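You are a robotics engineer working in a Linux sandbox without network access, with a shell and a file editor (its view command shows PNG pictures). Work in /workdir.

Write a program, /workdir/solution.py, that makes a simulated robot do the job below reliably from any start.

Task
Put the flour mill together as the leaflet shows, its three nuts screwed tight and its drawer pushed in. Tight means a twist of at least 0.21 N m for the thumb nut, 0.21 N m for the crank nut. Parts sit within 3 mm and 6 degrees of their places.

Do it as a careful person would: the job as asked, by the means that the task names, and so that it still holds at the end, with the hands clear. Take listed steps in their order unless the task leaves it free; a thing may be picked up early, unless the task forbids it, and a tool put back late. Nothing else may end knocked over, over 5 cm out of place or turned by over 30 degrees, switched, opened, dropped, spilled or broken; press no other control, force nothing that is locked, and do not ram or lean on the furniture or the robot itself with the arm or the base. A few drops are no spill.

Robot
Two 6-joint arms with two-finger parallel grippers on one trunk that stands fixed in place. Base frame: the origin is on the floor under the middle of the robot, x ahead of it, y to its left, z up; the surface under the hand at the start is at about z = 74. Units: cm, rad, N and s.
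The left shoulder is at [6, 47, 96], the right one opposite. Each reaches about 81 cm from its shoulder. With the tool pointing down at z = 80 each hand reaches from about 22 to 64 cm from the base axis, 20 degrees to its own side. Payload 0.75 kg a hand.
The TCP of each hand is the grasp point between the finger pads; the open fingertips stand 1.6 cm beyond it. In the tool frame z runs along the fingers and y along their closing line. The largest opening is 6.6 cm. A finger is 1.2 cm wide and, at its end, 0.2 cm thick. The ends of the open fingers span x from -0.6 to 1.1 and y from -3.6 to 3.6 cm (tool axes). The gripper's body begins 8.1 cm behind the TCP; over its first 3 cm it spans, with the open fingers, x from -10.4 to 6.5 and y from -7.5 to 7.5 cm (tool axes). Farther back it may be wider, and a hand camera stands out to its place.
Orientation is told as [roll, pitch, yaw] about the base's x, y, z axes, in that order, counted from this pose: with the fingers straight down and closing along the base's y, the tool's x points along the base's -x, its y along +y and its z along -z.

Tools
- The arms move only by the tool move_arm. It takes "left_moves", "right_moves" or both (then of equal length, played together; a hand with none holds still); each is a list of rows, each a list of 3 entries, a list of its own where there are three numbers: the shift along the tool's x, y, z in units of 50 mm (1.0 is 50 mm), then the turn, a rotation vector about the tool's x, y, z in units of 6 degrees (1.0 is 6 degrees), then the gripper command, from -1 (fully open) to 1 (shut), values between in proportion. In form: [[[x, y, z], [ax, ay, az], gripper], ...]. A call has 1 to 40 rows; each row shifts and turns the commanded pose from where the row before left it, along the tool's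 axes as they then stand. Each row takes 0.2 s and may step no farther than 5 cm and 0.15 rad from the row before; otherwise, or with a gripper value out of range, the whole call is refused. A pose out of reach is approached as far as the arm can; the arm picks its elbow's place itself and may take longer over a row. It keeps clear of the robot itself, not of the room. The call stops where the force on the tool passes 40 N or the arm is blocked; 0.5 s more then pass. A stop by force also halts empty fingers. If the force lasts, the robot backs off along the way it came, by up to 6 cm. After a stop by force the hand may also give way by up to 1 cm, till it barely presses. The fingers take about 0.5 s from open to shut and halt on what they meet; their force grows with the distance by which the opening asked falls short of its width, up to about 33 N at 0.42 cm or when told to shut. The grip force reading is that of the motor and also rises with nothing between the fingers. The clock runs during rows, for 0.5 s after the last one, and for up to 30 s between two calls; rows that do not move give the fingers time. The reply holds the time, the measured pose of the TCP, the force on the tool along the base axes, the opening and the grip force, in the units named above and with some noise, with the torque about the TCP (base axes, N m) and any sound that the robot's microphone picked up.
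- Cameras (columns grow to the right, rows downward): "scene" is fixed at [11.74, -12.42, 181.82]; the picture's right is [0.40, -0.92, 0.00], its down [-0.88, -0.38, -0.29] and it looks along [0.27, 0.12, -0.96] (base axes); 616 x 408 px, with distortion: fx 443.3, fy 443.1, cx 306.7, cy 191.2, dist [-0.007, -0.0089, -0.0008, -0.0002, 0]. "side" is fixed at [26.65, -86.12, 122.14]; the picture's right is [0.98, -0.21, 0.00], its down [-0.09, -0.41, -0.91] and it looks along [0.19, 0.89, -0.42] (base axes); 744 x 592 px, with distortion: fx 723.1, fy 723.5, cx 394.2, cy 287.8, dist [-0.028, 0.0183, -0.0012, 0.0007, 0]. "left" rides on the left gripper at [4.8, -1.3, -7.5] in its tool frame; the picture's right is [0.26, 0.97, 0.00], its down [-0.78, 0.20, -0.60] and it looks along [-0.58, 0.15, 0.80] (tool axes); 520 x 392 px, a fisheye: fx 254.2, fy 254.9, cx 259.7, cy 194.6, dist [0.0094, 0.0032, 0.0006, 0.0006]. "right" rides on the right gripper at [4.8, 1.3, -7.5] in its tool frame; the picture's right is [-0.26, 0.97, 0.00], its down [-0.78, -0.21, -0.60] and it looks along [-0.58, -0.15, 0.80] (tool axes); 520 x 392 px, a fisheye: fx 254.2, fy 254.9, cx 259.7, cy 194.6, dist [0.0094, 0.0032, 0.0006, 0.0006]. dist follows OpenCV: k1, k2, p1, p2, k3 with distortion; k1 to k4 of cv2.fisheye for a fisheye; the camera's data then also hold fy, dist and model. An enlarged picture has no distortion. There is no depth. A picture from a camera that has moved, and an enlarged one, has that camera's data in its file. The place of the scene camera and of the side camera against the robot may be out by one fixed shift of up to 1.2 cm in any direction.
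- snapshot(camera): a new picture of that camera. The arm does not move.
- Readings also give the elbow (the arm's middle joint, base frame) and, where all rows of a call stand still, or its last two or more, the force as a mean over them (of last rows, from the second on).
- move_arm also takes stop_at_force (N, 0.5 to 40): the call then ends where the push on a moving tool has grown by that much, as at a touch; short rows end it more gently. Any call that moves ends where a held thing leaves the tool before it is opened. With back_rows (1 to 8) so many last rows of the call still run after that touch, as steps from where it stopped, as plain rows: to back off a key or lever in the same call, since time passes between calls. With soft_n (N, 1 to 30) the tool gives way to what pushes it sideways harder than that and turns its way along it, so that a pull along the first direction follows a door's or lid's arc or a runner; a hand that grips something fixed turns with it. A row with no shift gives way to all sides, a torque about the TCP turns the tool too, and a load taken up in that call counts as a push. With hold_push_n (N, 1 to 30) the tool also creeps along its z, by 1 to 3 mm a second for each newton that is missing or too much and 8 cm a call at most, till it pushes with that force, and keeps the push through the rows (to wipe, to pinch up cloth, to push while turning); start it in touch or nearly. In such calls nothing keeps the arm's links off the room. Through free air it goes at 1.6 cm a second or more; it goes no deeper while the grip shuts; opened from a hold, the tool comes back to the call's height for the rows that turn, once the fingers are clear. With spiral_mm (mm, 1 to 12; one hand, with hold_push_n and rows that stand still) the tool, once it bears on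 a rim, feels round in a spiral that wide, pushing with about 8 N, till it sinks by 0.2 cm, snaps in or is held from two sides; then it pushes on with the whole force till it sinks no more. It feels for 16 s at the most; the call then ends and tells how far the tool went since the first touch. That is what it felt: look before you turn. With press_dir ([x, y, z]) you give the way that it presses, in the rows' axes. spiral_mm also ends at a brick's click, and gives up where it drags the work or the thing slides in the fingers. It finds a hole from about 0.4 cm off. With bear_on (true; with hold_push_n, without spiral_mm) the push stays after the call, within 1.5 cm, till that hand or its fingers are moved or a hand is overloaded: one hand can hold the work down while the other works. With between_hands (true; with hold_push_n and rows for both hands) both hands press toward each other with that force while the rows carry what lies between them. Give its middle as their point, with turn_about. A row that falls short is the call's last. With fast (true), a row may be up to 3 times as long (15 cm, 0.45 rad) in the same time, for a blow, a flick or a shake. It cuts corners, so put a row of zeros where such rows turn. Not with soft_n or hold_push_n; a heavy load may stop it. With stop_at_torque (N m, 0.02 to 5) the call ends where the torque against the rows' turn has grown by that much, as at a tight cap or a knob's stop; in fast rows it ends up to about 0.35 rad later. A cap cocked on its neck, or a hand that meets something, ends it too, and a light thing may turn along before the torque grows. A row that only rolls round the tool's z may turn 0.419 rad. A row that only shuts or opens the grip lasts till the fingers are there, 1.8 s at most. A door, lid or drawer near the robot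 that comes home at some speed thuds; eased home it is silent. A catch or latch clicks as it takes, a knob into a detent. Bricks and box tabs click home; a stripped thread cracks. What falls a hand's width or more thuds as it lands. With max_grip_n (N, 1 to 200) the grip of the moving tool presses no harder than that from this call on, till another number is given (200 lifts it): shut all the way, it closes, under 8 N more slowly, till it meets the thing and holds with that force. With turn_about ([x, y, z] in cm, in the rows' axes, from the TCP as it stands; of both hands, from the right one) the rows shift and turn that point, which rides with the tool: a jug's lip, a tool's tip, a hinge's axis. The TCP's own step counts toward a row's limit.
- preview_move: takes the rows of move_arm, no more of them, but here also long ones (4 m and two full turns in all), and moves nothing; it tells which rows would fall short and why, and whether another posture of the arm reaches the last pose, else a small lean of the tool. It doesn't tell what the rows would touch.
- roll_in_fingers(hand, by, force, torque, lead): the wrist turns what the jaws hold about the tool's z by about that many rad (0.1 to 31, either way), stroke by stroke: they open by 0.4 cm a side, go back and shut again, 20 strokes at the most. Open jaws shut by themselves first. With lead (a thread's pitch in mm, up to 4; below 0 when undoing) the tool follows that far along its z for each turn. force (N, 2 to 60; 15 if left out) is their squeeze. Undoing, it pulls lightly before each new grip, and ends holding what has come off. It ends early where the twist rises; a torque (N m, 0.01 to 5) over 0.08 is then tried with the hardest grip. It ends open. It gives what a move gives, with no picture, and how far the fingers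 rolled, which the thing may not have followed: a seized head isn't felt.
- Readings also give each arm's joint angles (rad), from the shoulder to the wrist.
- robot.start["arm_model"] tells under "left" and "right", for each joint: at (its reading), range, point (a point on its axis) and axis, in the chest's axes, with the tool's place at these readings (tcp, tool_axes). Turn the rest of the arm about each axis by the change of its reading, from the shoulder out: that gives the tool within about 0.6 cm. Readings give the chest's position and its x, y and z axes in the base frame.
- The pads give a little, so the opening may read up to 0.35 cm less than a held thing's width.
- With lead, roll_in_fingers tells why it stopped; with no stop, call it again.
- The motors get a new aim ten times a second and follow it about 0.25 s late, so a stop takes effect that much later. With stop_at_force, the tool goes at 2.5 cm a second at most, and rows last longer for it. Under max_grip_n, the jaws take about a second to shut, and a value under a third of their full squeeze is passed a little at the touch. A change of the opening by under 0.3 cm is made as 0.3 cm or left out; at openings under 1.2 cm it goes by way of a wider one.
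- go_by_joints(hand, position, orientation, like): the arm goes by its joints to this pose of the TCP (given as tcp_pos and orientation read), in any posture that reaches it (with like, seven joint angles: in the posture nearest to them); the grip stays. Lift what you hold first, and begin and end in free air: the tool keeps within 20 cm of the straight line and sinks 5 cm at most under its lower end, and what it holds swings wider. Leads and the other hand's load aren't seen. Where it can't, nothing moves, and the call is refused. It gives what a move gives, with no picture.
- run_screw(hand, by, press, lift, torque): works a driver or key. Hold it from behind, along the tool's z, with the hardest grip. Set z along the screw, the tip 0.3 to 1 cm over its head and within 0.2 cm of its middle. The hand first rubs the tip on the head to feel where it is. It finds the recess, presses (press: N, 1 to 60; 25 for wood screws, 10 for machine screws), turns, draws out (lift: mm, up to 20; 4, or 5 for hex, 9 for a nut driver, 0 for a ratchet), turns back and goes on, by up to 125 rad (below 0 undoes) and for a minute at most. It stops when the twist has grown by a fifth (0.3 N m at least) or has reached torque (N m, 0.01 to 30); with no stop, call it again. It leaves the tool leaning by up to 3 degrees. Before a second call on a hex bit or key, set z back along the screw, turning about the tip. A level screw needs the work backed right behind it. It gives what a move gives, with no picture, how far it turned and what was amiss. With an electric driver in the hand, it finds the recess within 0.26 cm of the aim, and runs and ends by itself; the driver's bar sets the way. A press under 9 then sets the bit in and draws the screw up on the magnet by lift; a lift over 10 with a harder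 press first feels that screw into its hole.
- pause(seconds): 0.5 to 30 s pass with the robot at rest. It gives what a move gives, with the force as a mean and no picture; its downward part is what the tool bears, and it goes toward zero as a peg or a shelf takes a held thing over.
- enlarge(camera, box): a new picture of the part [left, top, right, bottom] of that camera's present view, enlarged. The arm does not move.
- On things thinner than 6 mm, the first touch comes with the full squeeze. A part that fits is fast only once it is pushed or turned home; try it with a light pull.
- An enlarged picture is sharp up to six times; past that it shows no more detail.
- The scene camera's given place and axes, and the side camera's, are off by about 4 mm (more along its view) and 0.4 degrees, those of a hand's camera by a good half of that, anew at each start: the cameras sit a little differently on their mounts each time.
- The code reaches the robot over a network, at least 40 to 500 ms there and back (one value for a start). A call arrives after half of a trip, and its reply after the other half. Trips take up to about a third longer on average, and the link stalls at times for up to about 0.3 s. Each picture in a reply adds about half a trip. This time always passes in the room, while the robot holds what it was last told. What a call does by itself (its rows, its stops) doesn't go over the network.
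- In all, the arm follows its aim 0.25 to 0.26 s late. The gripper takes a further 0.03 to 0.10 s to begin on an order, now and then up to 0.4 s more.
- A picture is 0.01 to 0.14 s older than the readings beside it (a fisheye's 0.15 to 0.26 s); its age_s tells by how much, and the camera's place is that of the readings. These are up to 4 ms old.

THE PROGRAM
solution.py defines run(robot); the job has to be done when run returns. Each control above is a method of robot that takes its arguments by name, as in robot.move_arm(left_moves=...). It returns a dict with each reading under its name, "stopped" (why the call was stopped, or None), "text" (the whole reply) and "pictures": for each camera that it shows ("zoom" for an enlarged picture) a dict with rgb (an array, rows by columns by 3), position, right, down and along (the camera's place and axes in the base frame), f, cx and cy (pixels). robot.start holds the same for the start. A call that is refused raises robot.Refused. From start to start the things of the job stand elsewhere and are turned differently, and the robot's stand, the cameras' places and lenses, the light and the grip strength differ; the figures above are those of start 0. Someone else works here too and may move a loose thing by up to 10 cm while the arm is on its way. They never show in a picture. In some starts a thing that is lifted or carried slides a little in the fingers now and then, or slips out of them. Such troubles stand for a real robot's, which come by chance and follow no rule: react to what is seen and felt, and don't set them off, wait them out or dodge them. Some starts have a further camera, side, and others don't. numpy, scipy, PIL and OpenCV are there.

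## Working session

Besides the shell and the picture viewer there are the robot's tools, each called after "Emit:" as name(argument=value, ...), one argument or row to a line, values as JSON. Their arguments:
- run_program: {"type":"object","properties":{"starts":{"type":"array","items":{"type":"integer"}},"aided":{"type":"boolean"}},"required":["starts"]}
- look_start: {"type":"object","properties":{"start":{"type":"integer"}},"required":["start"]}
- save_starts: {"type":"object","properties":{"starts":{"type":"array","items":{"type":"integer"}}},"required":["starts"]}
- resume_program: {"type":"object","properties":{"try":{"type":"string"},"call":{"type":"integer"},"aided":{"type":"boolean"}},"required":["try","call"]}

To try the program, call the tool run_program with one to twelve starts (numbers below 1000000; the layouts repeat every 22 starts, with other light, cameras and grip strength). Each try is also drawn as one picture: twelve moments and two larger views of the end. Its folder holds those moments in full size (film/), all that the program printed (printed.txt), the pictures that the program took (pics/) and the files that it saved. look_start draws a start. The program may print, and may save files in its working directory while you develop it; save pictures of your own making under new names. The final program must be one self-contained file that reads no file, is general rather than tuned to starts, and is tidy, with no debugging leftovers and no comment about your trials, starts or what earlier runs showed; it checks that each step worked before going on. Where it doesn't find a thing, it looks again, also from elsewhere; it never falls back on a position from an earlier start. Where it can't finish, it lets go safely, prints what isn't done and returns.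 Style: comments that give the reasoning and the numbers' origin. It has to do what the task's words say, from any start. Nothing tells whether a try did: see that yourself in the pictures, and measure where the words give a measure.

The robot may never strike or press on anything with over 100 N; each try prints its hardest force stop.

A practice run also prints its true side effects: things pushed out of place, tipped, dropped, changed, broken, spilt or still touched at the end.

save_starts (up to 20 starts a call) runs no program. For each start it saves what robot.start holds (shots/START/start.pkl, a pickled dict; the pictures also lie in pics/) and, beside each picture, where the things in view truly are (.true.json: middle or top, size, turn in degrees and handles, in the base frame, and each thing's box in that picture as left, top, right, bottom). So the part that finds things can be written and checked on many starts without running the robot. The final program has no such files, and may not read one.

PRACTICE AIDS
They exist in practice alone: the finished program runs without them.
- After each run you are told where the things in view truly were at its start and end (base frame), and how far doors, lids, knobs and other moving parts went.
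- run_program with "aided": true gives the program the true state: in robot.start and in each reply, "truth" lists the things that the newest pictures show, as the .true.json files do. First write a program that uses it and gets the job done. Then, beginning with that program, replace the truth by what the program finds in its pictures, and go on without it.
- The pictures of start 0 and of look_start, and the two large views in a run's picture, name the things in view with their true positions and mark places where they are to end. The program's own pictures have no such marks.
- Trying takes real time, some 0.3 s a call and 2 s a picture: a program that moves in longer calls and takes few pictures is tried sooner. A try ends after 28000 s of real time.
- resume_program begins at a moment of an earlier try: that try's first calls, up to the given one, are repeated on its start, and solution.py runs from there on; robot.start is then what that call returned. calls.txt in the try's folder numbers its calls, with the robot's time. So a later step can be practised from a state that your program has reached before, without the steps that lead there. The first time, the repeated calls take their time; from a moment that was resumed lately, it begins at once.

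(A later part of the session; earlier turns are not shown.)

```bash
cd /workdir; cat src/45_belief.py src/50_arm.py
```

```text
# ---------------------------------------------------------------------------
# Belief: one Kalman filter over the poses of parts and cameras and over the
# arms' hidden errors. Whatever a picture shows thus also improves the rest.
# ---------------------------------------------------------------------------

class Belief:
    def __init__(self):
        self.cov = np.zeros((0, 0))
        self.owners = []

    def add(self, owner, spread):
        index = np.arange(len(self.cov), len(self.cov) + len(spread))
        self.cov = np.pad(self.cov, (0, len(spread)))
        self.cov[index, index] = np.square(spread)
        self.owners.append((owner, index))
        return index

    def forget(self, index, spread):
        self.cov[index] = self.cov[:, index] = 0
        self.cov[index, index] = np.square(spread)

    def update(self, slopes, surprise, noise):
        shared = self.cov @ slopes.T
        gain = np.linalg.solve(slopes @ shared + noise, shared.T).T
        self.cov = self.cov - gain @ shared.T
        self.cov = (self.cov + self.cov.T) / 2
        change = gain @ surprise
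        for owner, index in self.owners:
            owner.nudge(change[index])


class Frame:
    """An uncertain pose that rides on its parent, or stands in the room."""

    def __init__(self, belief, parent, local, spread):
        self.belief, self.parent, self.local = belief, parent, local
        self.index = belief.add(self, spread)

    @property
    def pose(self):
        return self.parent.pose @ self.local if self.parent else self.local

    def slopes(self):
        """The twist of this frame for each of the belief's errors."""
        if self.parent:
            J = adjoint(inverse(self.local)) @ self.parent.slopes()
        else:
            J = np.zeros((6, len(self.belief.cov)))
        J[:, self.index] += np.eye(6)
        return J

    def seen_from(self, other):
        """This frame's pose in the other's axes, and its slopes."""
        T = inverse(other.pose) @ self.pose
        return T, self.slopes() - adjoint(inverse(T)) @ other.slopes()

    def nudge(self, change):
        self.local = self.local @ twist(change)

    def loosen(self, spread, about=None):
        """Allow for an unseen move; its spread may be given in the axes of another pose."""
        A = np.eye(6) if about is None else adjoint(inverse(self.pose) @ about)
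        self.belief.cov[np.ix_(self.index, self.index)] += A @ np.diag(np.square(spread)) @ A.T

    def reset(self, parent, local, spread):
        self.parent, self.local = parent, local
        self.belief.forget(self.index, spread)

    def hang_on(self, parent):
        """From now on ride on this parent, or stand in the room."""
        self.local, J = self.seen_from(parent) if parent else (self.pose, self.slopes())
        self.parent = parent
        A = np.eye(len(self.belief.cov))
        A[self.index] = J
        self.belief.cov = A @ self.belief.cov @ A.T

    def settle(self, local, spread):
        """Take in that the frame is known to have this pose in its parent's axes."""
        J = np.zeros((6, len(self.belief.cov)))
        J[:, self.index] = np.eye(6)
        self.belief.update(J, untwist(inverse(self.local) @ local), np.diag(np.square(spread)))
# ---------------------------------------------------------------------------
# An arm. Its angles here are: waist (azimuth), upper arm (from the vertical),
# elbow's bend, forearm's roll, wrist's bend and the tool's roll.
# ---------------------------------------------------------------------------

# Links, the upper arm's crook and the joints' ranges are those of robot.start["arm_model"].
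LINKS, CROOK = np.array([30.585, 30.0, 19.973]), 0.197
# Elbow and wrist keep a little bent: stretched out they could not take up the sag.
LEAST = np.array([-2.9, -1.5, 0.25, -2.9, 0.25, -2.95])
MOST = np.array([2.9, 1.38, 2.8, 2.9, 2.13, 2.95])
# A joint stops short of its aim by its sag and its friction (rad, and rad per N m of weight).
SAG = np.array([0, 2.03, 1.65, 8.0, 2.0, 0]) / 1000
STICK = np.array([2.5, 4.6, 3.5, 2.3, 3.0, 2.3]) / 1000
STICK_BY_LOAD = np.array([0, 1.0, 0.55, 0, 0, 0]) / 1000
STIFFNESS = np.array([43, 265, 227, 10.4, 37, 10.4])       # N m per rad, from how the tool yields
# The hidden error: joint offsets, flex under weight, link lengths, shoulder, tool, and a rest
# that changes with the posture.
HIDDEN = np.concatenate([np.array([1.2, 0.8, 0.8, 2.5, 2.5, 3.0]) * DEG, [0.0005, 0.002, 0.005], [0.15, 0.15],
                         sigmas(0.4, 0.3), sigmas(0.04, 0.12), sigmas(0.07, 0.15)])


LATTICE = np.array(list(itertools.product(range(-3, 4), repeat=3)), float)


def turn_y(a):
    c, s = math.cos(a), math.sin(a)
    return np.array([[c, 0, s], [0, 1, 0], [-s, 0, c]])


def turn_z(a):
    c, s = math.cos(a), math.sin(a)
    return np.array([[c, -s, 0], [s, c, 0], [0, 0, 1]])


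def chain(q, links=LINKS):
    """Seen from the shoulder: the tool's pose, and a point on each joint and its axis."""
    waist = turn_z(q[0])
    forearm = waist @ turn_y(q[1] + q[2])
    rolled = forearm @ turn_z(q[3])
    R = rolled @ turn_y(q[4]) @ turn_z(q[5])
    elbow = links[0] * (waist @ turn_y(q[1]))[:, 2]
    wrist = elbow + links[1] * forearm[:, 2]
    return (pose(wrist + links[2] * R[:, 2], R), np.array([0 * UP, 0 * UP, elbow, wrist, wrist, wrist]),
            np.array([UP, waist[:, 1], waist[:, 1], forearm[:, 2], rolled[:, 1], R[:, 2]]))


def unchain(T, links=LINKS):
    """The angles for a pose seen from the shoulder, and how far it lies out of reach."""
    x, y, z = T[:3, 3] - links[2] * T[:3, 2]
    span = math.sqrt(x * x + y * y + z * z)
    bend = math.acos(min(1.0, max(-1.0, (span ** 2 - links[0] ** 2 - links[1] ** 2) / (2 * links[0] * links[1]))))
    upper = math.atan2(math.hypot(x, y), z) - math.atan2(links[1] * math.sin(bend), links[0] + links[1] * math.cos(bend))
    waist = math.atan2(y, x)
    R = (turn_z(waist) @ turn_y(upper + bend)).T @ T[:3, :3]
    q = [waist, upper, bend, math.atan2(R[1, 2], R[0, 2]), math.atan2(math.hypot(R[0, 2], R[1, 2]), R[2, 2]),
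         math.atan2(R[2, 1], -R[2, 0])]
    return np.array(q), max(0.0, span - links[0] - links[1])


def joint_slopes(q, point=(0, 0, 0)):
    """How each joint moves a point of the tool and turns the tool, in the room's axes."""
    T, points, axes = chain(q)
    return np.concatenate([np.cross(axes, apply(T, point) - points).T, axes.T])


def weight_torques(q):
    """N m on each joint from upper arm, forearm and hand, taken as three point masses (kg)."""
    T, points, axes = chain(q)
    torques = np.zeros(6)
    for mass, place, n in ((0.93, 0.74 * points[2], 2), (1.14, 0.47 * points[2] + 0.53 * points[3], 4),
                           (0.96, apply(T, (-2, 0, -10)), 6)):
        lever = place - points[:n]
        torques[:n] += 0.0981 * mass * (lever[:, 0] * axes[:n, 1] - lever[:, 1] * axes[:n, 0])
    return torques


def play(q):
    """The least and the most by which the commands can lead the joints without moving them."""
    torques = weight_torques(q)
    friction = STICK + STICK_BY_LOAD * np.abs(torques)
    return -SAG * torques - friction, -SAG * torques + friction


def link_mesh(q):
    """Upper arm and forearm as square beams, seen from the shoulder."""
    _, points, axes = chain(q)
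    mesh = Mesh()
    for a, b in ((points[1], points[2]), (points[2], points[3])):
        across = np.array([axes[1], np.cross(unit(b - a), axes[1])])
        mesh.hull([end + 4 * np.array(corner) @ across for end in (a, b + 4 * unit(b - a))
                   for corner in itertools.product((-1, 1), repeat=2)])
    return mesh


class Arm:
    """Knows where its tool truly is, and drives it there in spite of sag and friction."""

    def __init__(self, robot, belief, side):
        self.robot, self.belief, self.side = robot, belief, side
        self.sign = 1 if side == "left" else -1
        self.shoulder = np.array([6.0, 47.0 * self.sign, 96.0])
        self.hidden = np.zeros(len(HIDDEN))
        self.index = belief.add(self, HIDDEN)
        self.q = None
        self.take(robot.start)
        self.aim = self.q.copy()          # the angles that the motors aim at, as far as they can be told
        self.opening = WIDEST
        self.held = None
        self.moving = False
        self.palm = palm_mesh(-1.3 * self.sign)
        self.palm_cloud = self.palm.cloud(0.8)

    # --- what is known

    def take(self, reply):
        self.reply = reply
        self.gap = reply[self.side + "_finger_gap"]
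        self.read(pose(reply[self.side + "_tcp_pos"], from_rpy(reply[self.side + "_orientation"])))

    def read(self, told):
        q = unchain(shifted(told, -self.shoulder))[0]
        if self.q is not None:  # the farther the arm goes, the less of the unexplained error stays
            keep = math.exp(-norm(q - self.q) ** 1.5 / 0.5)
            rest, cov = self.index[-6:], self.belief.cov
            self.hidden[-6:] *= keep
            cov[rest] *= keep
            cov[:, rest] *= keep
            cov[rest, rest] += (1 - keep ** 2) * HIDDEN[-6:] ** 2
        self.q, self._pose = q, None

    def nudge(self, change):
        self.hidden += change
        self._pose = None

    def loosen(self, spread):
        self.belief.cov[self.index[-6:], self.index[-6:]] += np.square(spread)

    def _errors(self, q):
        h = self.hidden
        bent = h[:6].copy()
        bent[[1, 2, 4]] += h[6:9] * (weight_torques(q)[[1, 2, 4]] - (9, 5, 0))
        return bent, LINKS + (h[9], h[10], 0), pose(self.shoulder) @ twist(h[11:17]), twist(h[17:23] + h[23:])

    def pose_at(self, q):
        bent, links, shoulder, tool = self._errors(q)
        return shoulder @ chain(q + bent, links)[0] @ tool

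    @property
    def pose(self):
        if self._pose is None:
            self._pose = self.pose_at(self.q)
        return self._pose

    def slopes(self):
        T, points, _ = chain(self.q + self.hidden[:6])
        back = T[:3, :3].T
        joints = np.kron(np.eye(2), back) @ joint_slopes(self.q + self.hidden[:6])
        links = np.pad(back @ unit([points[2], points[3] - points[2]]).T, ((0, 3), (0, 0)))
        J = np.zeros((6, len(self.belief.cov)))
        J[:, self.index] = np.hstack([joints, joints[:, [1, 2, 4]] * (weight_torques(self.q)[[1, 2, 4]] - (9, 5, 0)),
                                      links, adjoint(inverse(T)), np.eye(6), np.eye(6)])
        return J

    def angles_for(self, T, slack=0.0):
        """The readings at which the tool truly has this pose, or None if they are out of range."""
        q = unchain(shifted(T, -self.shoulder))[0]
        bent, links, shoulder, tool = self._errors(q)
        q, beyond = unchain(inverse(shoulder) @ T @ inverse(tool), links)
        q = q - self._errors(q - bent)[0]
        return None if beyond or (q < LEAST - slack).any() or (q > MOST + slack).any() else q

    def need(self, T):
        q = self.angles_for(T, 0.09)
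        if q is None:
            raise Trouble(f"a pose is out of the {self.side} arm's reach")
        return q

    # --- moving

    def row(self, shift=(0, 0, 0), turn=(0, 0, 0)):
        return [[float(v) / 5 for v in shift], [float(v) / (6 * DEG) for v in turn],
                float(np.clip(1 - 2 * self.opening / WIDEST, -1, 1))]

    def rows_to(self, aims):
        rows, here = [], chain(self.aim)[0]
        for aim in aims:
            goal = chain(aim)[0]
            whole = untwist(inverse(here) @ goal)
            for left in range(int(max(norm(whole[:3]) / 4.8, norm(whole[3:]) / 0.145)) + 1, 0, -1):
                step = between(here, goal, 1 / left)
                rows.append(self.row(*untwist(inverse(here) @ step).reshape(2, 3)))
                here = step
        self.aim = np.array(aims[-1])
        return rows

    def aims_for(self, path):
        """The commands that bring the joints along these angles; a joint that is to stay keeps its own."""
        aims, aim, before = [], self.aim, self.q
        for q in path:
            least, most = play(q)
            aim, before = np.where(q > before, q + most, np.where(q < before, q + least, aim)), q
            aims.append(aim)
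        return aims

    def send(self, rows, **options):
        self.moving = True
        for first in range(0, len(rows), 40):
            self.take(self.robot.move_arm(**{self.side + "_moves": rows[first:first + 40]}, **options))
            if self.reply["stopped"]:
                self.rest()
                raise Trouble(f"the {self.side} arm was stopped: {self.reply['stopped']}")

    def settle(self):
        """A picture is up to 0.26 s older than its readings, so the arm has to have stood for that long."""
        if self.moving:
            self.moving = False
            self.take(self.robot.pause(seconds=0.5))
            self.loosen(sigmas(0.02, 0.05))

    def learn(self, before, expected, share):
        """In free air, joints that end elsewhere than expected tell where their motors truly aim."""
        self.aim = self.aim + share * (expected != before) * (self.q - expected)
        self.aim = np.clip(self.aim, *(self.q + edge for edge in play(self.q)))

    def follow(self, path, free=True, push=None, point=(0, 0, 0)):
        """Go along a list of angles, and push with this force (N, in the room's axes) at a point of the tool."""
        before, aims = self.q, self.aims_for(path)
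        if push is not None:
            aims = [aim + push @ joint_slopes(q, point)[:3] / 100 / STIFFNESS for aim, q in zip(aims, path)]
        self.send(self.rows_to(aims))
        if free:
            self.learn(before, path[-1], 0.9)

    def rest(self):
        """Command the pose at which the arm stands, after a call that left its command unknown."""
        self.aim = self.q + np.mean(play(self.q), 0)
        T = shifted(chain(self.aim)[0], self.shoulder)
        a = self.aim * (-self.sign, 1, 1, -self.sign, 1, -self.sign)
        self.take(self.robot.go_by_joints(hand=self.side, position=T[:3, 3].tolist(), orientation=to_rpy(T),
                                          like=[a[0], a[1] - CROOK, 0.0, a[2] + CROOK, a[3], a[4], a[5]]))

    def line(self, goal, step=1.0, start=None):
        """The angles along the straight way to a pose, `step` cm to a row."""
        start = self.pose if start is None else start
        whole = untwist(inverse(start) @ goal)
        n = int(max(norm(whole[:3]) / step, norm(whole[3:]) / (0.05 * step))) + 1
        return [self.need(between(start, goal, k / n)) for k in range(1, n + 1)]

    def miss(self, goal, point):
        """How far a point of the tool, and the tool's axes, are from the goal; in the room's axes."""
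        return np.concatenate([apply(goal, point) - apply(self.pose, point),
                               rot_vector(goal[:3, :3] @ self.pose[:3, :3].T)])

    def shift_rows(self, steps):
        """Rows that shift the command by these steps in the room, and do not turn it."""
        T = chain(self.aim)[0]
        self.aim = unchain(shifted(T, np.sum(steps, 0)))[0]
        return [self.row(step @ T[:3, :3]) for step in np.asarray(steps, float)]

    def inch(self, way, point, free=True):
        """Move a point of the tool a short way, to about 0.3 mm.

        The robot takes turns of the tool in steps of 0.01 rad, which throws the joints off by a
        millimetre or two. So this only shifts the command, by what the joints' friction calls for.
        Returns how far the point has stayed behind.
        """
        before, start = self.q, apply(self.pose, point)
        least, most = play(before)
        J = joint_slopes(before, point)[:3]
        by_shift = np.linalg.inv(joint_slopes(self.aim))[:, :3]
        best = np.array(way, float)
        for reach in (0.25, 0.12, 0.06, 0.03, 0.012):
            trials = best + reach * LATTICE
            aims = self.aim + trials @ by_shift.T
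            ends = np.clip(before, aims - most, aims - least)
            cost = (np.square(((ends - before) @ J.T - way) * (1, 1, 0.35)).sum(1)
                    + 0.002 * np.square(trials - way).sum(1))
            best, expected = trials[cost.argmin()], ends[cost.argmin()]
        n = int(norm(best) / 0.4) + 1
        self.send(self.shift_rows([best / n] * n))
        if free:
            self.learn(before, expected, 0.6)
        return start + J @ (expected - before) - apply(self.pose, point)

    def grip(self, opening, **options):
        self.opening = min(opening, WIDEST)
        self.send([self.row()] * 2, **options)
```

```bash
cd /workdir; cat src/60_world.py src/70_paths.py
```

```text
# ---------------------------------------------------------------------------
# Seeing: fitting the shapes to pictures, and keeping track of everything
# ---------------------------------------------------------------------------

def search(picture, points, directions, T, root):
    """The twist, within the prior whose root is given, at which the edges match the picture best.

    All shifts in the picture are tried at once, for a few steps along the two ways in which the
    prior changes the outline most.
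    """
    pixels, normals = in_picture(picture, T, points, directions)
    flow = np.stack([pixel_slopes(picture, T, points, np.tile(axis, (len(points), 1))) @ root
                     for axis in np.eye(2)], 1)
    shift = flow.mean(0)
    spread = shift @ shift.T + np.eye(2)
    _, size, modes = np.linalg.svd(np.einsum("nk,nkj->nj", normals, flow - shift), full_matrices=False)
    size /= math.sqrt(len(points))
    reach = min(3.5 * math.sqrt(np.linalg.eigvalsh(spread)[1]), 0.6 * picture.width)
    if reach < 5 and size[0] < 1.5:
        return np.zeros(6), 1
    shrink = int(np.clip(max(reach / 30, size[0] / 4, size[1] / 2) + 1, 1, max(1, pixels.std(0).min() / 6)))
    counts = [min(int(2.5 * s / (2.0 * shrink) + 0.5), most) for s, most in zip(size, (7, 2))]
    few = slice(None, None, len(points) // 200 + 1)
    best = -np.inf, None
    for a, b in itertools.product(*[np.linspace(-2.5, 2.5, 2 * n + 1) if n else (0,) for n in counts]):
        trial, turned = in_picture(picture, T @ twist(root @ (a * modes[0] + b * modes[1])), points, directions)
        trial += pixels.mean(0) - trial.mean(0)
        scores, steps = slide_scores(picture, trial[few], turned[few], reach, shrink)
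        grid = np.stack(np.meshgrid(steps, steps), -1)
        scores = scores - 0.003 * (a * a + b * b + (grid @ np.linalg.inv(spread) * grid).sum(-1))
        if scores.max() > best[0]:
            best = scores.max(), trial + grid.reshape(-1, 2)[scores.argmax()]
    x = np.zeros(6)
    A = flow.reshape(-1, 6) / (shrink * math.sqrt(len(points) / 20))
    for _ in range(3):
        rest = best[1] - picture.project(apply(T @ twist(root @ x), points))
        x += np.linalg.solve(A.T @ A + np.eye(6), A.T @ rest.ravel() / (shrink * math.sqrt(len(points) / 20)) - x)
    return root @ x, shrink


Match = collections.namedtuple("Match", "twist slopes surprise support oddness count")


def fit(picture, mesh, T, prior, screens):
    """Fit a mesh, expected at T in the camera's axes. None if too little of it is in view."""
    root = np.linalg.cholesky(prior + np.diag(sigmas(0.003, 0.01) ** 2))
    scale = picture.f / norm(apply(T, mesh.middle))          # pixels to the cm
    spacing = float(np.clip(0.1 * scale, 2.0, 5.0))
    points, directions = outline(picture, mesh, T, screens, spacing)
    if len(points) < 20:
        return None
    x, shrink = search(picture, points, directions, T, root)
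    fine = max(0.8, 0.012 * scale)                           # the shapes are good to about 0.12 mm
    stiffness = np.linalg.inv(root @ root.T)
    for sigma in np.geomspace(max(2.0 * shrink, 2.2 * fine), fine, 4):
        start = T @ twist(x)
        points, directions = outline(picture, mesh, start, screens, spacing)
        if len(points) < 20:
            return None
        pixels, normals = in_picture(picture, start, points, directions)
        offsets, clearness = picture.edges_across(pixels, normals, max(4.0, 3 * sigma))
        J, change = pixel_slopes(picture, start, points, normals), np.zeros(6)
        for _ in range(4):
            found, sure = snap(offsets, clearness, J @ change, sigma)
            # Neighbours err alike: all points together count as 30 independent ones at most.
            weights = sure * min(0.3, 30 / (sure.sum() + 1e-9)) / min(sigma, 2 * fine) ** 2
            H, g = J.T @ (J * weights[:, None]), J.T @ (weights * found)
            change = np.linalg.solve(H + stiffness, g - stiffness @ x)
        before, x = x, untwist(twist(x) @ twist(change))
    values, vectors = np.linalg.eigh(root.T @ H @ root)
    values = np.sqrt(np.maximum(values, 1e-9))
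    A = (vectors * values).T @ np.linalg.inv(root)
    surprise = A @ (x - change) + (vectors / values).T @ root.T @ g
    return Match(x, A, surprise, float(sure.mean()), math.sqrt(x @ stiffness @ x), len(points))


def merit(match):
    """The share of the edges that were found, less a toll for a pose that is far from the expected one."""
    return match.support - 0.03 * max(0.0, match.oddness - 3.5)


class Thing(Frame):
    def __init__(self, belief, kind, mesh):
        super().__init__(belief, None, np.eye(4), np.ones(6))
        self.kind, self.mesh, self.cloud = kind, mesh, mesh.cloud(0.45)
        self.known = False


class Camera(Frame):
    def __init__(self, belief, name, data, arm=None):
        self.name, self.lens, self.arm = name, Picture(data), arm
        if arm:
            self.told = inverse(shifted(chain(arm.q)[0], arm.shoulder)) @ self.lens.told
            super().__init__(belief, arm, self.told, sigmas((0.16, 0.16, 0.3), 0.25))
        else:
            super().__init__(belief, None, self.lens.told, sigmas((0.6, 0.6, 0.9), 0.45))


ON_TABLE = sigmas((0.02, 0.02, 0.01), (0.05, 0.05, 0.1))


class World:
    def __init__(self, robot):
        self.robot, self.belief = robot, Belief()
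        self.arms = [Arm(robot, self.belief, side) for side in ("left", "right")]
        self.cameras = {name: Camera(self.belief, name, data, next((a for a in self.arms if a.side == name), None))
                        for name, data in robot.start["pictures"].items()}
        self.things = []

    def add(self, kind, mesh):
        self.things.append(Thing(self.belief, kind, mesh))
        return self.things[-1]

    def other(self, arm):
        return self.arms[arm is self.arms[0]]

    def shoot(self, name, points=None, border=0.0):
        """A new picture; given points in the room, an enlargement of where they are (None if out of view)."""
        camera = self.cameras[name]
        lens = camera.lens
        for arm in self.arms:
            arm.settle()
        if points is None:
            data = self.robot.snapshot(camera=name)["pictures"][name]
        else:
            seen = apply(inverse(camera.pose), points)
            pixels = lens.project(seen)
            inside = (seen[:, 2] > 0) & lens.holds(pixels, 0)
            if inside.sum() < 5:
                return None
            pad = border * lens.f / np.linalg.norm(seen[inside], axis=1).min() + 2
            low, high = pixels[inside].min(0) - pad, pixels[inside].max(0) + pad
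            half = np.maximum((high - low) / 2, lens.height / 12)   # sharp up to six times
            box = np.clip([(low + high) / 2 - half, (low + high) / 2 + half], 0, (lens.width, lens.height))
            if lens.model == "fisheye" and half.max() > 150:  # hardly larger than the whole picture
                return self.shoot(name)
            data = self.robot.enlarge(camera=name, box=[int(round(v)) for v in box.ravel()])["pictures"]["zoom"]
        picture = Picture(data)
        picture.camera = camera
        if camera.arm:
            camera.arm.read(picture.told @ inverse(camera.told))
        return picture

    def screens(self, camera, thing):
        """The triangles of all that may hide the thing, in the camera's axes."""
        view = inverse(camera.pose)
        middle = apply(view @ thing.pose, thing.mesh.middle)
        pieces = [(t.mesh, t.pose) for t in self.things if t.known and t is not thing]
        for arm in self.arms:
            pieces.append((finger_mesh(round(arm.gap, 2)), arm.pose))
            if arm is not camera.arm:
                pieces += [(arm.palm, arm.pose), (link_mesh(arm.q), pose(arm.shoulder))]
        triangles = [np.zeros((0, 3, 3))]
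        for mesh, T in pieces:
            centre = apply(view @ T, mesh.middle)
            share = np.clip(centre @ middle / (middle @ middle), 0, 1)
            if norm(centre - share * middle) < mesh.radius + thing.mesh.radius + 2:
                triangles.append(apply(view @ T, mesh.triangles))
        return np.concatenate(triangles)

    def match(self, picture, thing, wider=None):
        T, J = thing.seen_from(picture.camera)
        prior = J @ self.belief.cov @ J.T
        if wider is not None:
            prior = prior + np.diag(np.square(wider))
        return fit(picture, thing.mesh, T, prior, self.screens(picture.camera, thing))

    def see(self, picture, thing, moves=()):
        """Take in what the picture shows of the thing. False if it is not there, None if out of view.

        `moves` are spreads, ever wider, by which it may have moved unseen. One of them is taken
        where it explains the picture clearly better.
        """
        best, moved = self.match(picture, thing) if picture else None, None
        if best is None:
            return None
        for spread in moves:
            other = self.match(picture, thing, spread)
            if other and merit(other) > merit(best) + 0.05:
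                best, moved = other, spread
        if merit(best) < 0.36:
            return False
        if moved is not None:
            thing.loosen(moved)
        self.belief.update(best.slopes @ thing.seen_from(picture.camera)[1], best.surprise, np.eye(6))
        thing.support = best.support
        return True

    def close_up(self, name, *things, border=0.8):
        return self.shoot(name, np.concatenate([apply(t.pose, t.cloud[::5]) for t in things]), border)

    def look(self, name, thing, moves=(), border=0.8):
        return self.see(self.close_up(name, thing, border=border), thing, moves)

    def set_camera(self, arm):
        """Learn how the hand's camera sits on its mount from where it sees the fingers."""
        camera = self.cameras[arm.side]
        for opening in (WIDEST, 3.0):
            arm.grip(opening)
            picture = self.shoot(arm.side, apply(arm.pose, block((-1, 1.3), (-opening / 2 - 0.7, opening / 2 + 0.7), (-1.5, 1.6))))
            T = inverse(camera.local)
            J = np.zeros((6, len(self.belief.cov)))
            J[:, camera.index] = -adjoint(camera.local)
            match = fit(picture, finger_mesh(round(arm.gap, 2), -2.5), T, J @ self.belief.cov @ J.T, None)
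            if match and match.support > 0.3:
                self.belief.update(match.slopes @ J, match.surprise, np.eye(6))
# ---------------------------------------------------------------------------
# Keeping clear
# ---------------------------------------------------------------------------

def link_spine(arm, q):
    """Points along forearm and wrist; the links lie within LINK_RADIUS of them."""
    T, points, _ = chain(q)
    return arm.shoulder + np.concatenate([np.linspace(points[2], points[3], 9), [apply(T, (0, 0, -17))]])


LINK_RADIUS = 4.2


class Space:
    """What one arm must keep clear of, as things stand now."""

    def __init__(self, world, arm, without=(), extra=(), moved=None):
        self.arm = arm
        moved = moved or {}
        clouds = [apply(moved.get(t, t.pose), t.cloud) for t in world.things
                  if t.known and t.parent is not arm and t not in without]
        other = world.other(arm)
        if other not in without:
            clouds += [apply(other.pose, other.palm_cloud), apply(other.pose, finger_cloud(round(other.gap, 1))),
                       (link_spine(other, other.q)[:, None] + LINK_RADIUS * BALL).reshape(-1, 3)]
        self.tree = cKDTree(np.concatenate(clouds + list(extra) + world.surroundings))

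    def room(self, points, most=4.0):
        return min(most, float(self.tree.query(points, distance_upper_bound=most)[0].min()))

    def hand_room(self, T, q, gap, load=None, most=4.0, low=0.0):
        """The least distance from the arm, and from its load (points in the tool's axes), to anything.

        Fingertips that are meant to go near what a part stands on are counted as `low` higher.
        """
        body = apply(T, self.arm.palm_cloud)
        fingers = finger_cloud(round(gap, 1))
        rest = apply(T, fingers) + np.outer(np.clip(1 + fingers[:, 2] / 1.5, 0, 1), low * UP)
        if load is not None:
            rest = np.concatenate([rest, apply(T, load)])
        return min(self.room(np.concatenate([body, rest]), most), body[:, 2].min() - TABLE,
                   self.room(link_spine(self.arm, q), most + LINK_RADIUS) - LINK_RADIUS,
                   2 * (rest[:, 2].min() - TABLE) + 0.5)


BALL = unit([v for v in itertools.product((-1, 0, 1), repeat=3) if any(v)])


def joint_line(a, b):
    """Angles from a to b, in rows that move the tool by 3 cm and 0.13 rad at most."""
    J = joint_slopes((a + b) / 2) @ (b - a)
    n = int(max(norm(J[:3]) / 3.0, norm(J[3:]) / 0.13, np.abs(b - a).max() / 0.13)) + 1
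    return list(np.linspace(a, b, n + 1)[1:])


def ways_out(arm, space, T, gap, load):
    """Straight ways up, or back along the fingers and up, that lose no room: (length, list of angles)."""
    first = arm.angles_for(T, 0.15)
    if first is None:
        first = arm.q
    least = space.hand_room(T, first, gap, load)
    ways = [(0.0, [first], least)]
    inward = unit((arm.shoulder - T[:3, 3]) * (1, 1, 0))
    for direction, after in ((UP, UP), (UP, unit(UP + inward)), (-T[:3, 2], UP), (-T[:3, 2], unit(UP + inward))):
        path, here = [first], T
        for k in range(1, 15):
            here = shifted(here, 2.0 * (direction if k <= 3 else after))
            q = arm.angles_for(here, 0.05)
            room = space.hand_room(here, q, gap, load) if q is not None else -1
            if room < min(least - 0.25, 1.5) or room < 0.15:
                break
            path = path + [q]
            if k % 2 == 0 or k == 1:
                ways.append((2.0 * k, path, room))
    return ways


def route(world, arm, goal):
    """Angles that lead the arm and its load to the goal with room to spare."""
    space = Space(world, arm)
    load = apply(arm.held.local, arm.held.cloud) if arm.held else None
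    arm.need(goal)
    outs, ins = (ways_out(arm, space, T, arm.gap, load) for T in (arm.pose, goal))
    pairs = sorted(itertools.product(outs, ins), key=lambda pair: pair[0][0] + pair[1][0])

    def clear(path, least):
        order = sorted(range(len(path)), key=lambda k: abs(k - len(path) / 2) % 4)
        return all(space.hand_room(arm.pose_at(path[k]), path[k], arm.gap, load, least + 0.1) >= least for k in order)

    for least, over in ((2.0, False), (2.0, True), (1.0, False), (1.0, True), (0.4, False)):
        for (_, out, room_a), (_, into, room_b) in pairs:
            if min(room_a, room_b) < least:
                continue
            middle = joint_line(out[-1], into[-1])
            if over:  # by way of a posture that is drawn in and up
                via = (out[-1] + into[-1]) / 2 + (0, -0.5, 0.15, 0, 0, 0)
                middle = joint_line(out[-1], via) + joint_line(via, into[-1])
            if clear(middle, least):
                return out[1:] + middle + into[-2::-1]
    raise Trouble(f"no clear way for the {arm.side} arm")


def travel(world, arm, goal):
    """Go to a pose in free air; the last stretch is slowed, so that the arm ends as in a short move."""
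    path = route(world, arm, goal)
    before = path[-2] if len(path) > 1 else arm.q
    arm.follow(path[:-1] + [before + share * (path[-1] - before) for share in (0.55, 0.85, 1)])
```

```bash
cd /workdir; cat src/75_parts.py src/80_hands.py src/85_nuts.py
```

```text
# ---------------------------------------------------------------------------
# The parts, and how they are held
# ---------------------------------------------------------------------------

def pinches(spot, tilts, headings=range(0, 360, 15)):
    """Holds across a part, the fingers' lowest corner level with `spot`: {name: (tool's pose, toll)}.

    A tilted hand reaches farther, and its camera sees the part's foot; the best tilt comes first.
    The more it is tilted, the farther ahead the corner goes, or a round part would be squeezed out.
    """
    holds = {}
    for heading, tilt in itertools.product(headings, tilts):
        R = tool_axes(heading * DEG, tilt * DEG)
        corner = apply(flat(*spot, heading * DEG), (tilt / 70 - 0.49, 0, 0))
        holds[heading, tilt] = pose(corner - R @ CORNER, R), 0.15 * tilts.index(tilt)
    return holds


def wall_pinches():
    """The hopper is too wide for the hand: one finger goes inside its funnel, along the wall's slope."""
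    holds = {}
    for roll, swing in itertools.product((90, -90), (0, 20, -20)):
        R = tool_axes(0, 35.5 * DEG, roll * DEG) @ rot((0, swing * DEG, 0))
        holds[roll, swing] = pose((-3.28, 0, 3.4) - R @ (PAD_X, 0, TIP), R), abs(swing) / 50
    return holds


# fold: in how many turns a part fits; width: between the fingers.
Kind = collections.namedtuple("Kind", "mesh fold width holds")
ROUND = 24
KINDS = {
    "base": Kind(base_mesh, 1, 0, {}),
    "board": Kind(board_mesh, 1, 0, {}),
    "bushing": Kind(bushing_mesh, ROUND, 2.6, pinches((0, 0, 1.17), (35, 42, 25, 15), (0,))),
    "spindle": Kind(spindle_mesh, 4, 1.0, pinches((0, 0, 7.8), (42, 35, 50, 25))),
    "burr": Kind(burr_mesh, 4, 2.4, pinches((0, 0, 2.3), (35, 42, 48))),
    "housing": Kind(housing_mesh, 2, 5.8, pinches((0, 0, 2.6), (42, 35, 48))),
    "hopper": Kind(hopper_mesh, ROUND, 0.3, wall_pinches()),
    "spacer": Kind(spacer_mesh, ROUND, 1.6, pinches((0, 0, 6.1), (42, 35, 50, 25), (0,))),
    "bridge": Kind(bridge_mesh, 2, 3.0, pinches((0, 0, 0.0), (35, 25, 42, 15), (0,))),
    "crank": Kind(crank_mesh, 1, 1.3, pinches((4.5, 0, 0.7), (20, 30, 10, 40), (0, 180))),
    "thumb nut": Kind(thumb_nut_mesh, ROUND, 2.8, pinches((0, 0, 0.5), (35, 42, 25, 15), (0,))),
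    "crank nut": Kind(crank_nut_mesh, ROUND, 2.95, pinches((0, 0, 1.3), (35, 42, 25, 15), (0,))),
    "drawer": Kind(drawer_mesh, 1, 5.8, pinches((0, -1, 2.5), (35, 25, 42, 15), (90, 270))),
}
HOVER = 6.0      # from this far back along the fingers the hand's camera has a part in the middle of its view


def hand_on(kind, hold):
    """The tool's pose in the axes of a part that it holds."""
    return KINDS[kind].holds[hold][0]


def open_for(kind):
    return min(KINDS[kind].width + 1.6, WIDEST)


def backed(T, by):
    return T @ pose((0, 0, -by))


def ease(arm, space, poses, gap):
    """How well the hand fares in these poses: 0 at best, None where it cannot be."""
    path = []
    for T in poses:
        path.append(arm.angles_for(T))
        if path[-1] is None:
            return None
    room = 2.0
    for T, q in zip(poses, path):
        room = min(room, space.hand_room(T, q, gap, most=2.0, low=1.0))
        if room < 0.45:
            return None
    q = np.array(path)
    strain = (max(0.0, 0.7 - q[:, 2].min()) * 3 + max(0.0, 0.7 - q[:, 4].min()) * 3
              + 0.2 * np.abs(q[:, 3]).max() ** 2 + 0.05 * np.abs(q[:, 5]).max() ** 2)
    return -strain - (2.0 - room) ** 2 / 2


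@functools.lru_cache(None)
def holds(kind):
    """The holds at which the hand is clear of the rest of the part."""
    own = cKDTree(KINDS[kind].mesh().cloud(0.3))
    hand = np.concatenate([finger_cloud(open_for(kind)), palm_mesh(1.3).cloud(0.8), palm_mesh(-1.3).cloud(0.8)])
    return [hold for hold in KINDS[kind].holds
            if own.query(apply(hand_on(kind, hold), hand), distance_upper_bound=1)[0].min() > 0.25]


def turns(kind):
    return [k * 2 * math.pi / KINDS[kind].fold for k in range(KINDS[kind].fold)]


def options(world, arm, thing, T, rise):
    """For each hold, the best ease of it where the thing has the pose T, and the thing's turn for that.

    The hand has to come and go along its fingers, and to move straight up by `rise`.
    """
    space, found, tried = Space(world, arm, without=(thing, world.other(arm))), {}, {}
    for hold, turn in itertools.product(holds(thing.kind), turns(thing.kind)):
        hand = spun(T, turn) @ hand_on(thing.kind, hold)
        key = tuple(np.round(hand[:3].ravel(), 3))
        if key not in tried:
            poses = [hand, backed(hand, HOVER / 2), backed(hand, HOVER), raised(hand, rise / 2), raised(hand, rise)]
            tried[key] = ease(arm, space, poses, open_for(thing.kind))
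        if tried[key] is not None:
            found[hold] = max(found.get(hold, (-np.inf,)), (tried[key] - KINDS[thing.kind].holds[hold][1], turn))
    return found
# ---------------------------------------------------------------------------
# Taking a part, and putting it in its place
# ---------------------------------------------------------------------------

# By how much a part may have moved unseen, a little or much.
SLID = (sigmas(0.12, 2), sigmas(0.5, 8))
PUSHED = (sigmas((0.3, 0.3, 0.01), (0.05, 0.05, 4)), sigmas((1.5, 1.5, 0.01), (0.05, 0.05, 15)))


def survey(world, arm, *_):
    """The hand camera's whole view. The things in it tell where the hand truly is."""
    picture = world.shoot(arm.side)
    near = [t for t in world.things if t.known and t.parent is not arm and norm(t.pose[:3, 3] - arm.pose[:3, 3]) < 32]
    return {t: world.see(picture, t, PUSHED[:1] if t.parent is None else SLID[:1]) for t in sorted(near, key=lambda t: -t.mesh.radius)}


def pick(world, arm, thing, hand, rise):
    """Take the thing; `hand` is the tool's pose in its axes. It ends lifted by `rise`."""
    spec, tip = KINDS[thing.kind], (PAD_X, 0, TIP)
    arm.grip(open_for(thing.kind))
    travel(world, arm, backed(thing.pose @ hand, HOVER))
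    survey(world, arm, PUSHED)
    if not world.look(arm.side, thing, PUSHED, border=1.5):
        raise Trouble(f"the {thing.kind} is not where it was")
    arm.follow(arm.line(backed(thing.pose @ hand, 2.0)))
    if not world.look(arm.side, thing, PUSHED):
        raise Trouble(f"the {thing.kind} is not where it was")
    arm.follow(arm.line(backed(thing.pose @ hand, 0.6), 0.5))
    for _ in range(4):
        way = arm.miss(thing.pose @ hand, tip)[:3]
        if norm(way) < 0.1:
            break
        arm.inch(way, tip)
    arm.grip(0)
    if not -0.45 < arm.gap - spec.width < 0.3:
        arm.grip(open_for(thing.kind))
        raise Trouble(f"the fingers missed the {thing.kind}")
    thing.hang_on(arm)
    thing.loosen(SLID[0])
    arm.held = thing
    arm.follow(arm.line(raised(arm.pose, rise), 0.6), free=False)
    if not world.look(arm.side, thing, SLID):
        raise Trouble(f"the {thing.kind} is not seen in the hand")


class Way:
    """The straight way on which a held part comes down to its seat, a pose in the base's axes."""

    def __init__(self, world, arm, seat):
        self.world, self.arm, self.held, self.seat = world, arm, arm.held, seat
        self.aside = np.zeros(3)

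    def part_at(self, height, aside=0.0):
        x, y, turn = self.aside + aside
        return self.world.base.pose @ self.seat @ flat(x, y, height, turn)

    def hand_at(self, height, aside=0.0):
        return self.part_at(height, aside) @ inverse(self.held.local)

    @property
    def offset(self):
        return untwist(inverse(self.part_at(0)) @ self.held.pose)

    @property
    def height(self):
        return self.offset[2]

    def along(self, path, free=False, push=0.0):
        self.arm.follow(path, free, -push * self.part_at(0)[:3, 2], self.held.local[:3, 3])

    def go(self, height, free=False, push=0.0):
        self.along(self.arm.line(self.hand_at(height), 0.6), free, push)

    def inch(self, height, free=False):
        if norm(self.offset[3:]) > 1.0 * DEG:  # shifts alone let the hand's tilt drift
            return self.go(height, free)
        self.arm.inch(self.part_at(height)[:3, 3] - self.held.pose[:3, 3], self.held.local[:3, 3], free)

    def sink(self, low, step, most):
        """Lower the part to this height, pushing with up to `most` N; False where it is held up."""
        push = 0.0
        while self.height > low + 0.1:
            before = self.height
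            goal = max(before - step, low - 0.15)
            if push or before - goal > 0.5:
                self.go(goal, push=push)
            else:
                self.inch(goal)
            print('      sink %.2f -> %.2f push %.0f' % (before, goal, push), self.offset[:3], self.offset[3:] / DEG, self.arm.reply[self.arm.side + "_ft_force"])
            if before - self.height < 0.3 * (before - goal):
                if push >= most:
                    return False
                push += 1.5
        return True

    def wiggle(self, reach, turn):
        """Rub the part about on what holds it up; True if it has sunk."""
        before, t = self.height, np.linspace(0, 2 * math.pi, 25)[1:]
        asides = np.c_[reach * np.sin(3 * t), reach * np.sin(4 * t), turn * np.sin(2 * t)]
        self.along([self.arm.need(self.hand_at(before - 0.1, aside)) for aside in asides], push=2.0)
        print('      wiggle', self.offset[:3], self.offset[3:] / DEG)
        return self.height < before - 0.2

    def sight(self, gate):
        """Look at the held part and at the mill, near where they meet."""
        world, held = self.world, self.held
        spots = np.concatenate([apply(held.pose, held.cloud[::5]), apply(self.part_at(gate), block((-1, 1), (-1, 1), (-1, 0)))])
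        picture = world.shoot(self.arm.side, spots, 0.6)
        held.loosen(sigmas(0.02, 0.3))
        seen = world.see(picture, held, SLID)
        for thing in [world.base] + [t for t in world.things if t.parent is world.base]:
            world.see(picture, thing)
        return seen


# Where a part is held up again and again, the aim is moved about by a little (cm, cm, rad).
DITHER = [(0, 0, 0), (0.07, 0, 0.05), (-0.07, 0, -0.05), (0, 0.07, 0), (0, -0.07, 0.09), (0.14, 0, -0.09),
          (-0.14, 0, 0), (0, 0.14, 0.05), (0, -0.14, -0.05)]


def edge_down(way, gate, free):
    """Look from just above a narrow place, and close in on it."""
    way.sight(gate)
    for _ in range(2):
        if way.height > gate + 0.4:
            way.inch(max(way.height - 0.35, gate + 0.2), free)
            print('      over', way.offset[:3], way.offset[3:] / DEG)


def work_down(way, low, step, most):
    """Lower the part to this height. Where it is held up: wiggle it, or lift it, look and try again."""
    for aside in DITHER:
        if way.sink(low, step, most) or way.wiggle(0.15, 0.07) and way.sink(low, step, most):
            way.aside = np.zeros(3)
            return
        stop, way.aside = way.height, np.array(aside)
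        print('   blocked at', stop)
        way.go(stop + 1.2)
        way.go(stop + 0.8)
        edge_down(way, stop, False)
    raise Trouble(f"the {way.held.kind} does not go on")


def lower(way, gates, low=0.0):
    """Bring the part down from over its first gate, a height at which its foot meets a narrow place."""
    way.go(gates[0] + 1.0, free=True)
    for gate in gates:
        print('  gate', gate)
        work_down(way, gate + 0.9, 1.5, 6.0)
        edge_down(way, gate, gate == gates[0])
        work_down(way, gate - 0.3, 0.3, 1.5)
    work_down(way, low + 0.25, 1.5, 6.0)
    way.go(low - 0.1, push=2.0)
    print('   seat', way.offset[:3], way.offset[3:] / DEG)


def let_go(world, arm, parent):
    thing = arm.held
    thing.hang_on(parent)
    thing.loosen(SLID[0])
    arm.held = None
    arm.grip(open_for(thing.kind))
    arm.follow(arm.line(backed(arm.pose, 3.0), 0.6), free=False)
    return world.look(arm.side, thing, SLID)
# ---------------------------------------------------------------------------
# Nuts. The hand cannot stand upright over the mill, which is too far away for
# that; so it stays tilted and swings about the thread's axis, stroke by stroke.
# ---------------------------------------------------------------------------

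SWING_STEP = 7.5 * DEG


def best_swing(world, arm, nut, axis, without=()):
    """The best stroke about this axis: (merit, the tool's pose on the nut, first angle, last angle), or None."""
    space, n = Space(world, arm, without=(nut,) + tuple(without)), round(2 * math.pi / SWING_STEP)
    best = None
    for hand, toll in KINDS[nut.kind].holds.values():
        eases = [ease(arm, space, [spun(axis, k * SWING_STEP) @ hand], open_for(nut.kind)) for k in range(n)]
        for first, length in itertools.product(range(n), range(6, 19)):
            run = [eases[(first - k) % n] for k in range(length + 1)]
            if None not in run:
                worth = 2 * math.log(length) + 0.5 * (min(run) + np.mean(run)) - toll
                if best is None or worth > best[0]:
                    best = worth, hand, first * SWING_STEP, (first - length) * SWING_STEP
    return best


class Spanner:
    """A hand at work on a nut whose seat is a pose in the base's axes."""

    def __init__(self, world, arm, nut, seat, swing):
        self.world, self.arm, self.nut, self.seat = world, arm, nut, seat
        _, self.hand, self.first, self.last = swing
        self.angle = self.first

    @property
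    def height(self):
        return self.nut.local[2, 3] - self.seat[2, 3]

    def hand_at(self, angle, by=0.0):
        return self.world.base.pose @ self.seat @ flat(0, 0, self.height + by, angle) @ self.hand

    def swing(self, goal, by=0.0, free=True, step=0.14):
        angles = np.linspace(self.angle, goal, int(abs(goal - self.angle) / step) + 2)[1:]
        self.angle = goal
        self.arm.follow([self.arm.need(self.hand_at(angle, by)) for angle in angles], free)

    def twist(self):
        """The twist on the nut (N m). Only the last joint's share is free of the big joints' friction."""
        along = self.arm.pose[:3, 2]
        return float(np.dot(self.arm.reply[self.arm.side + "_moment"], along) / along[2])
```

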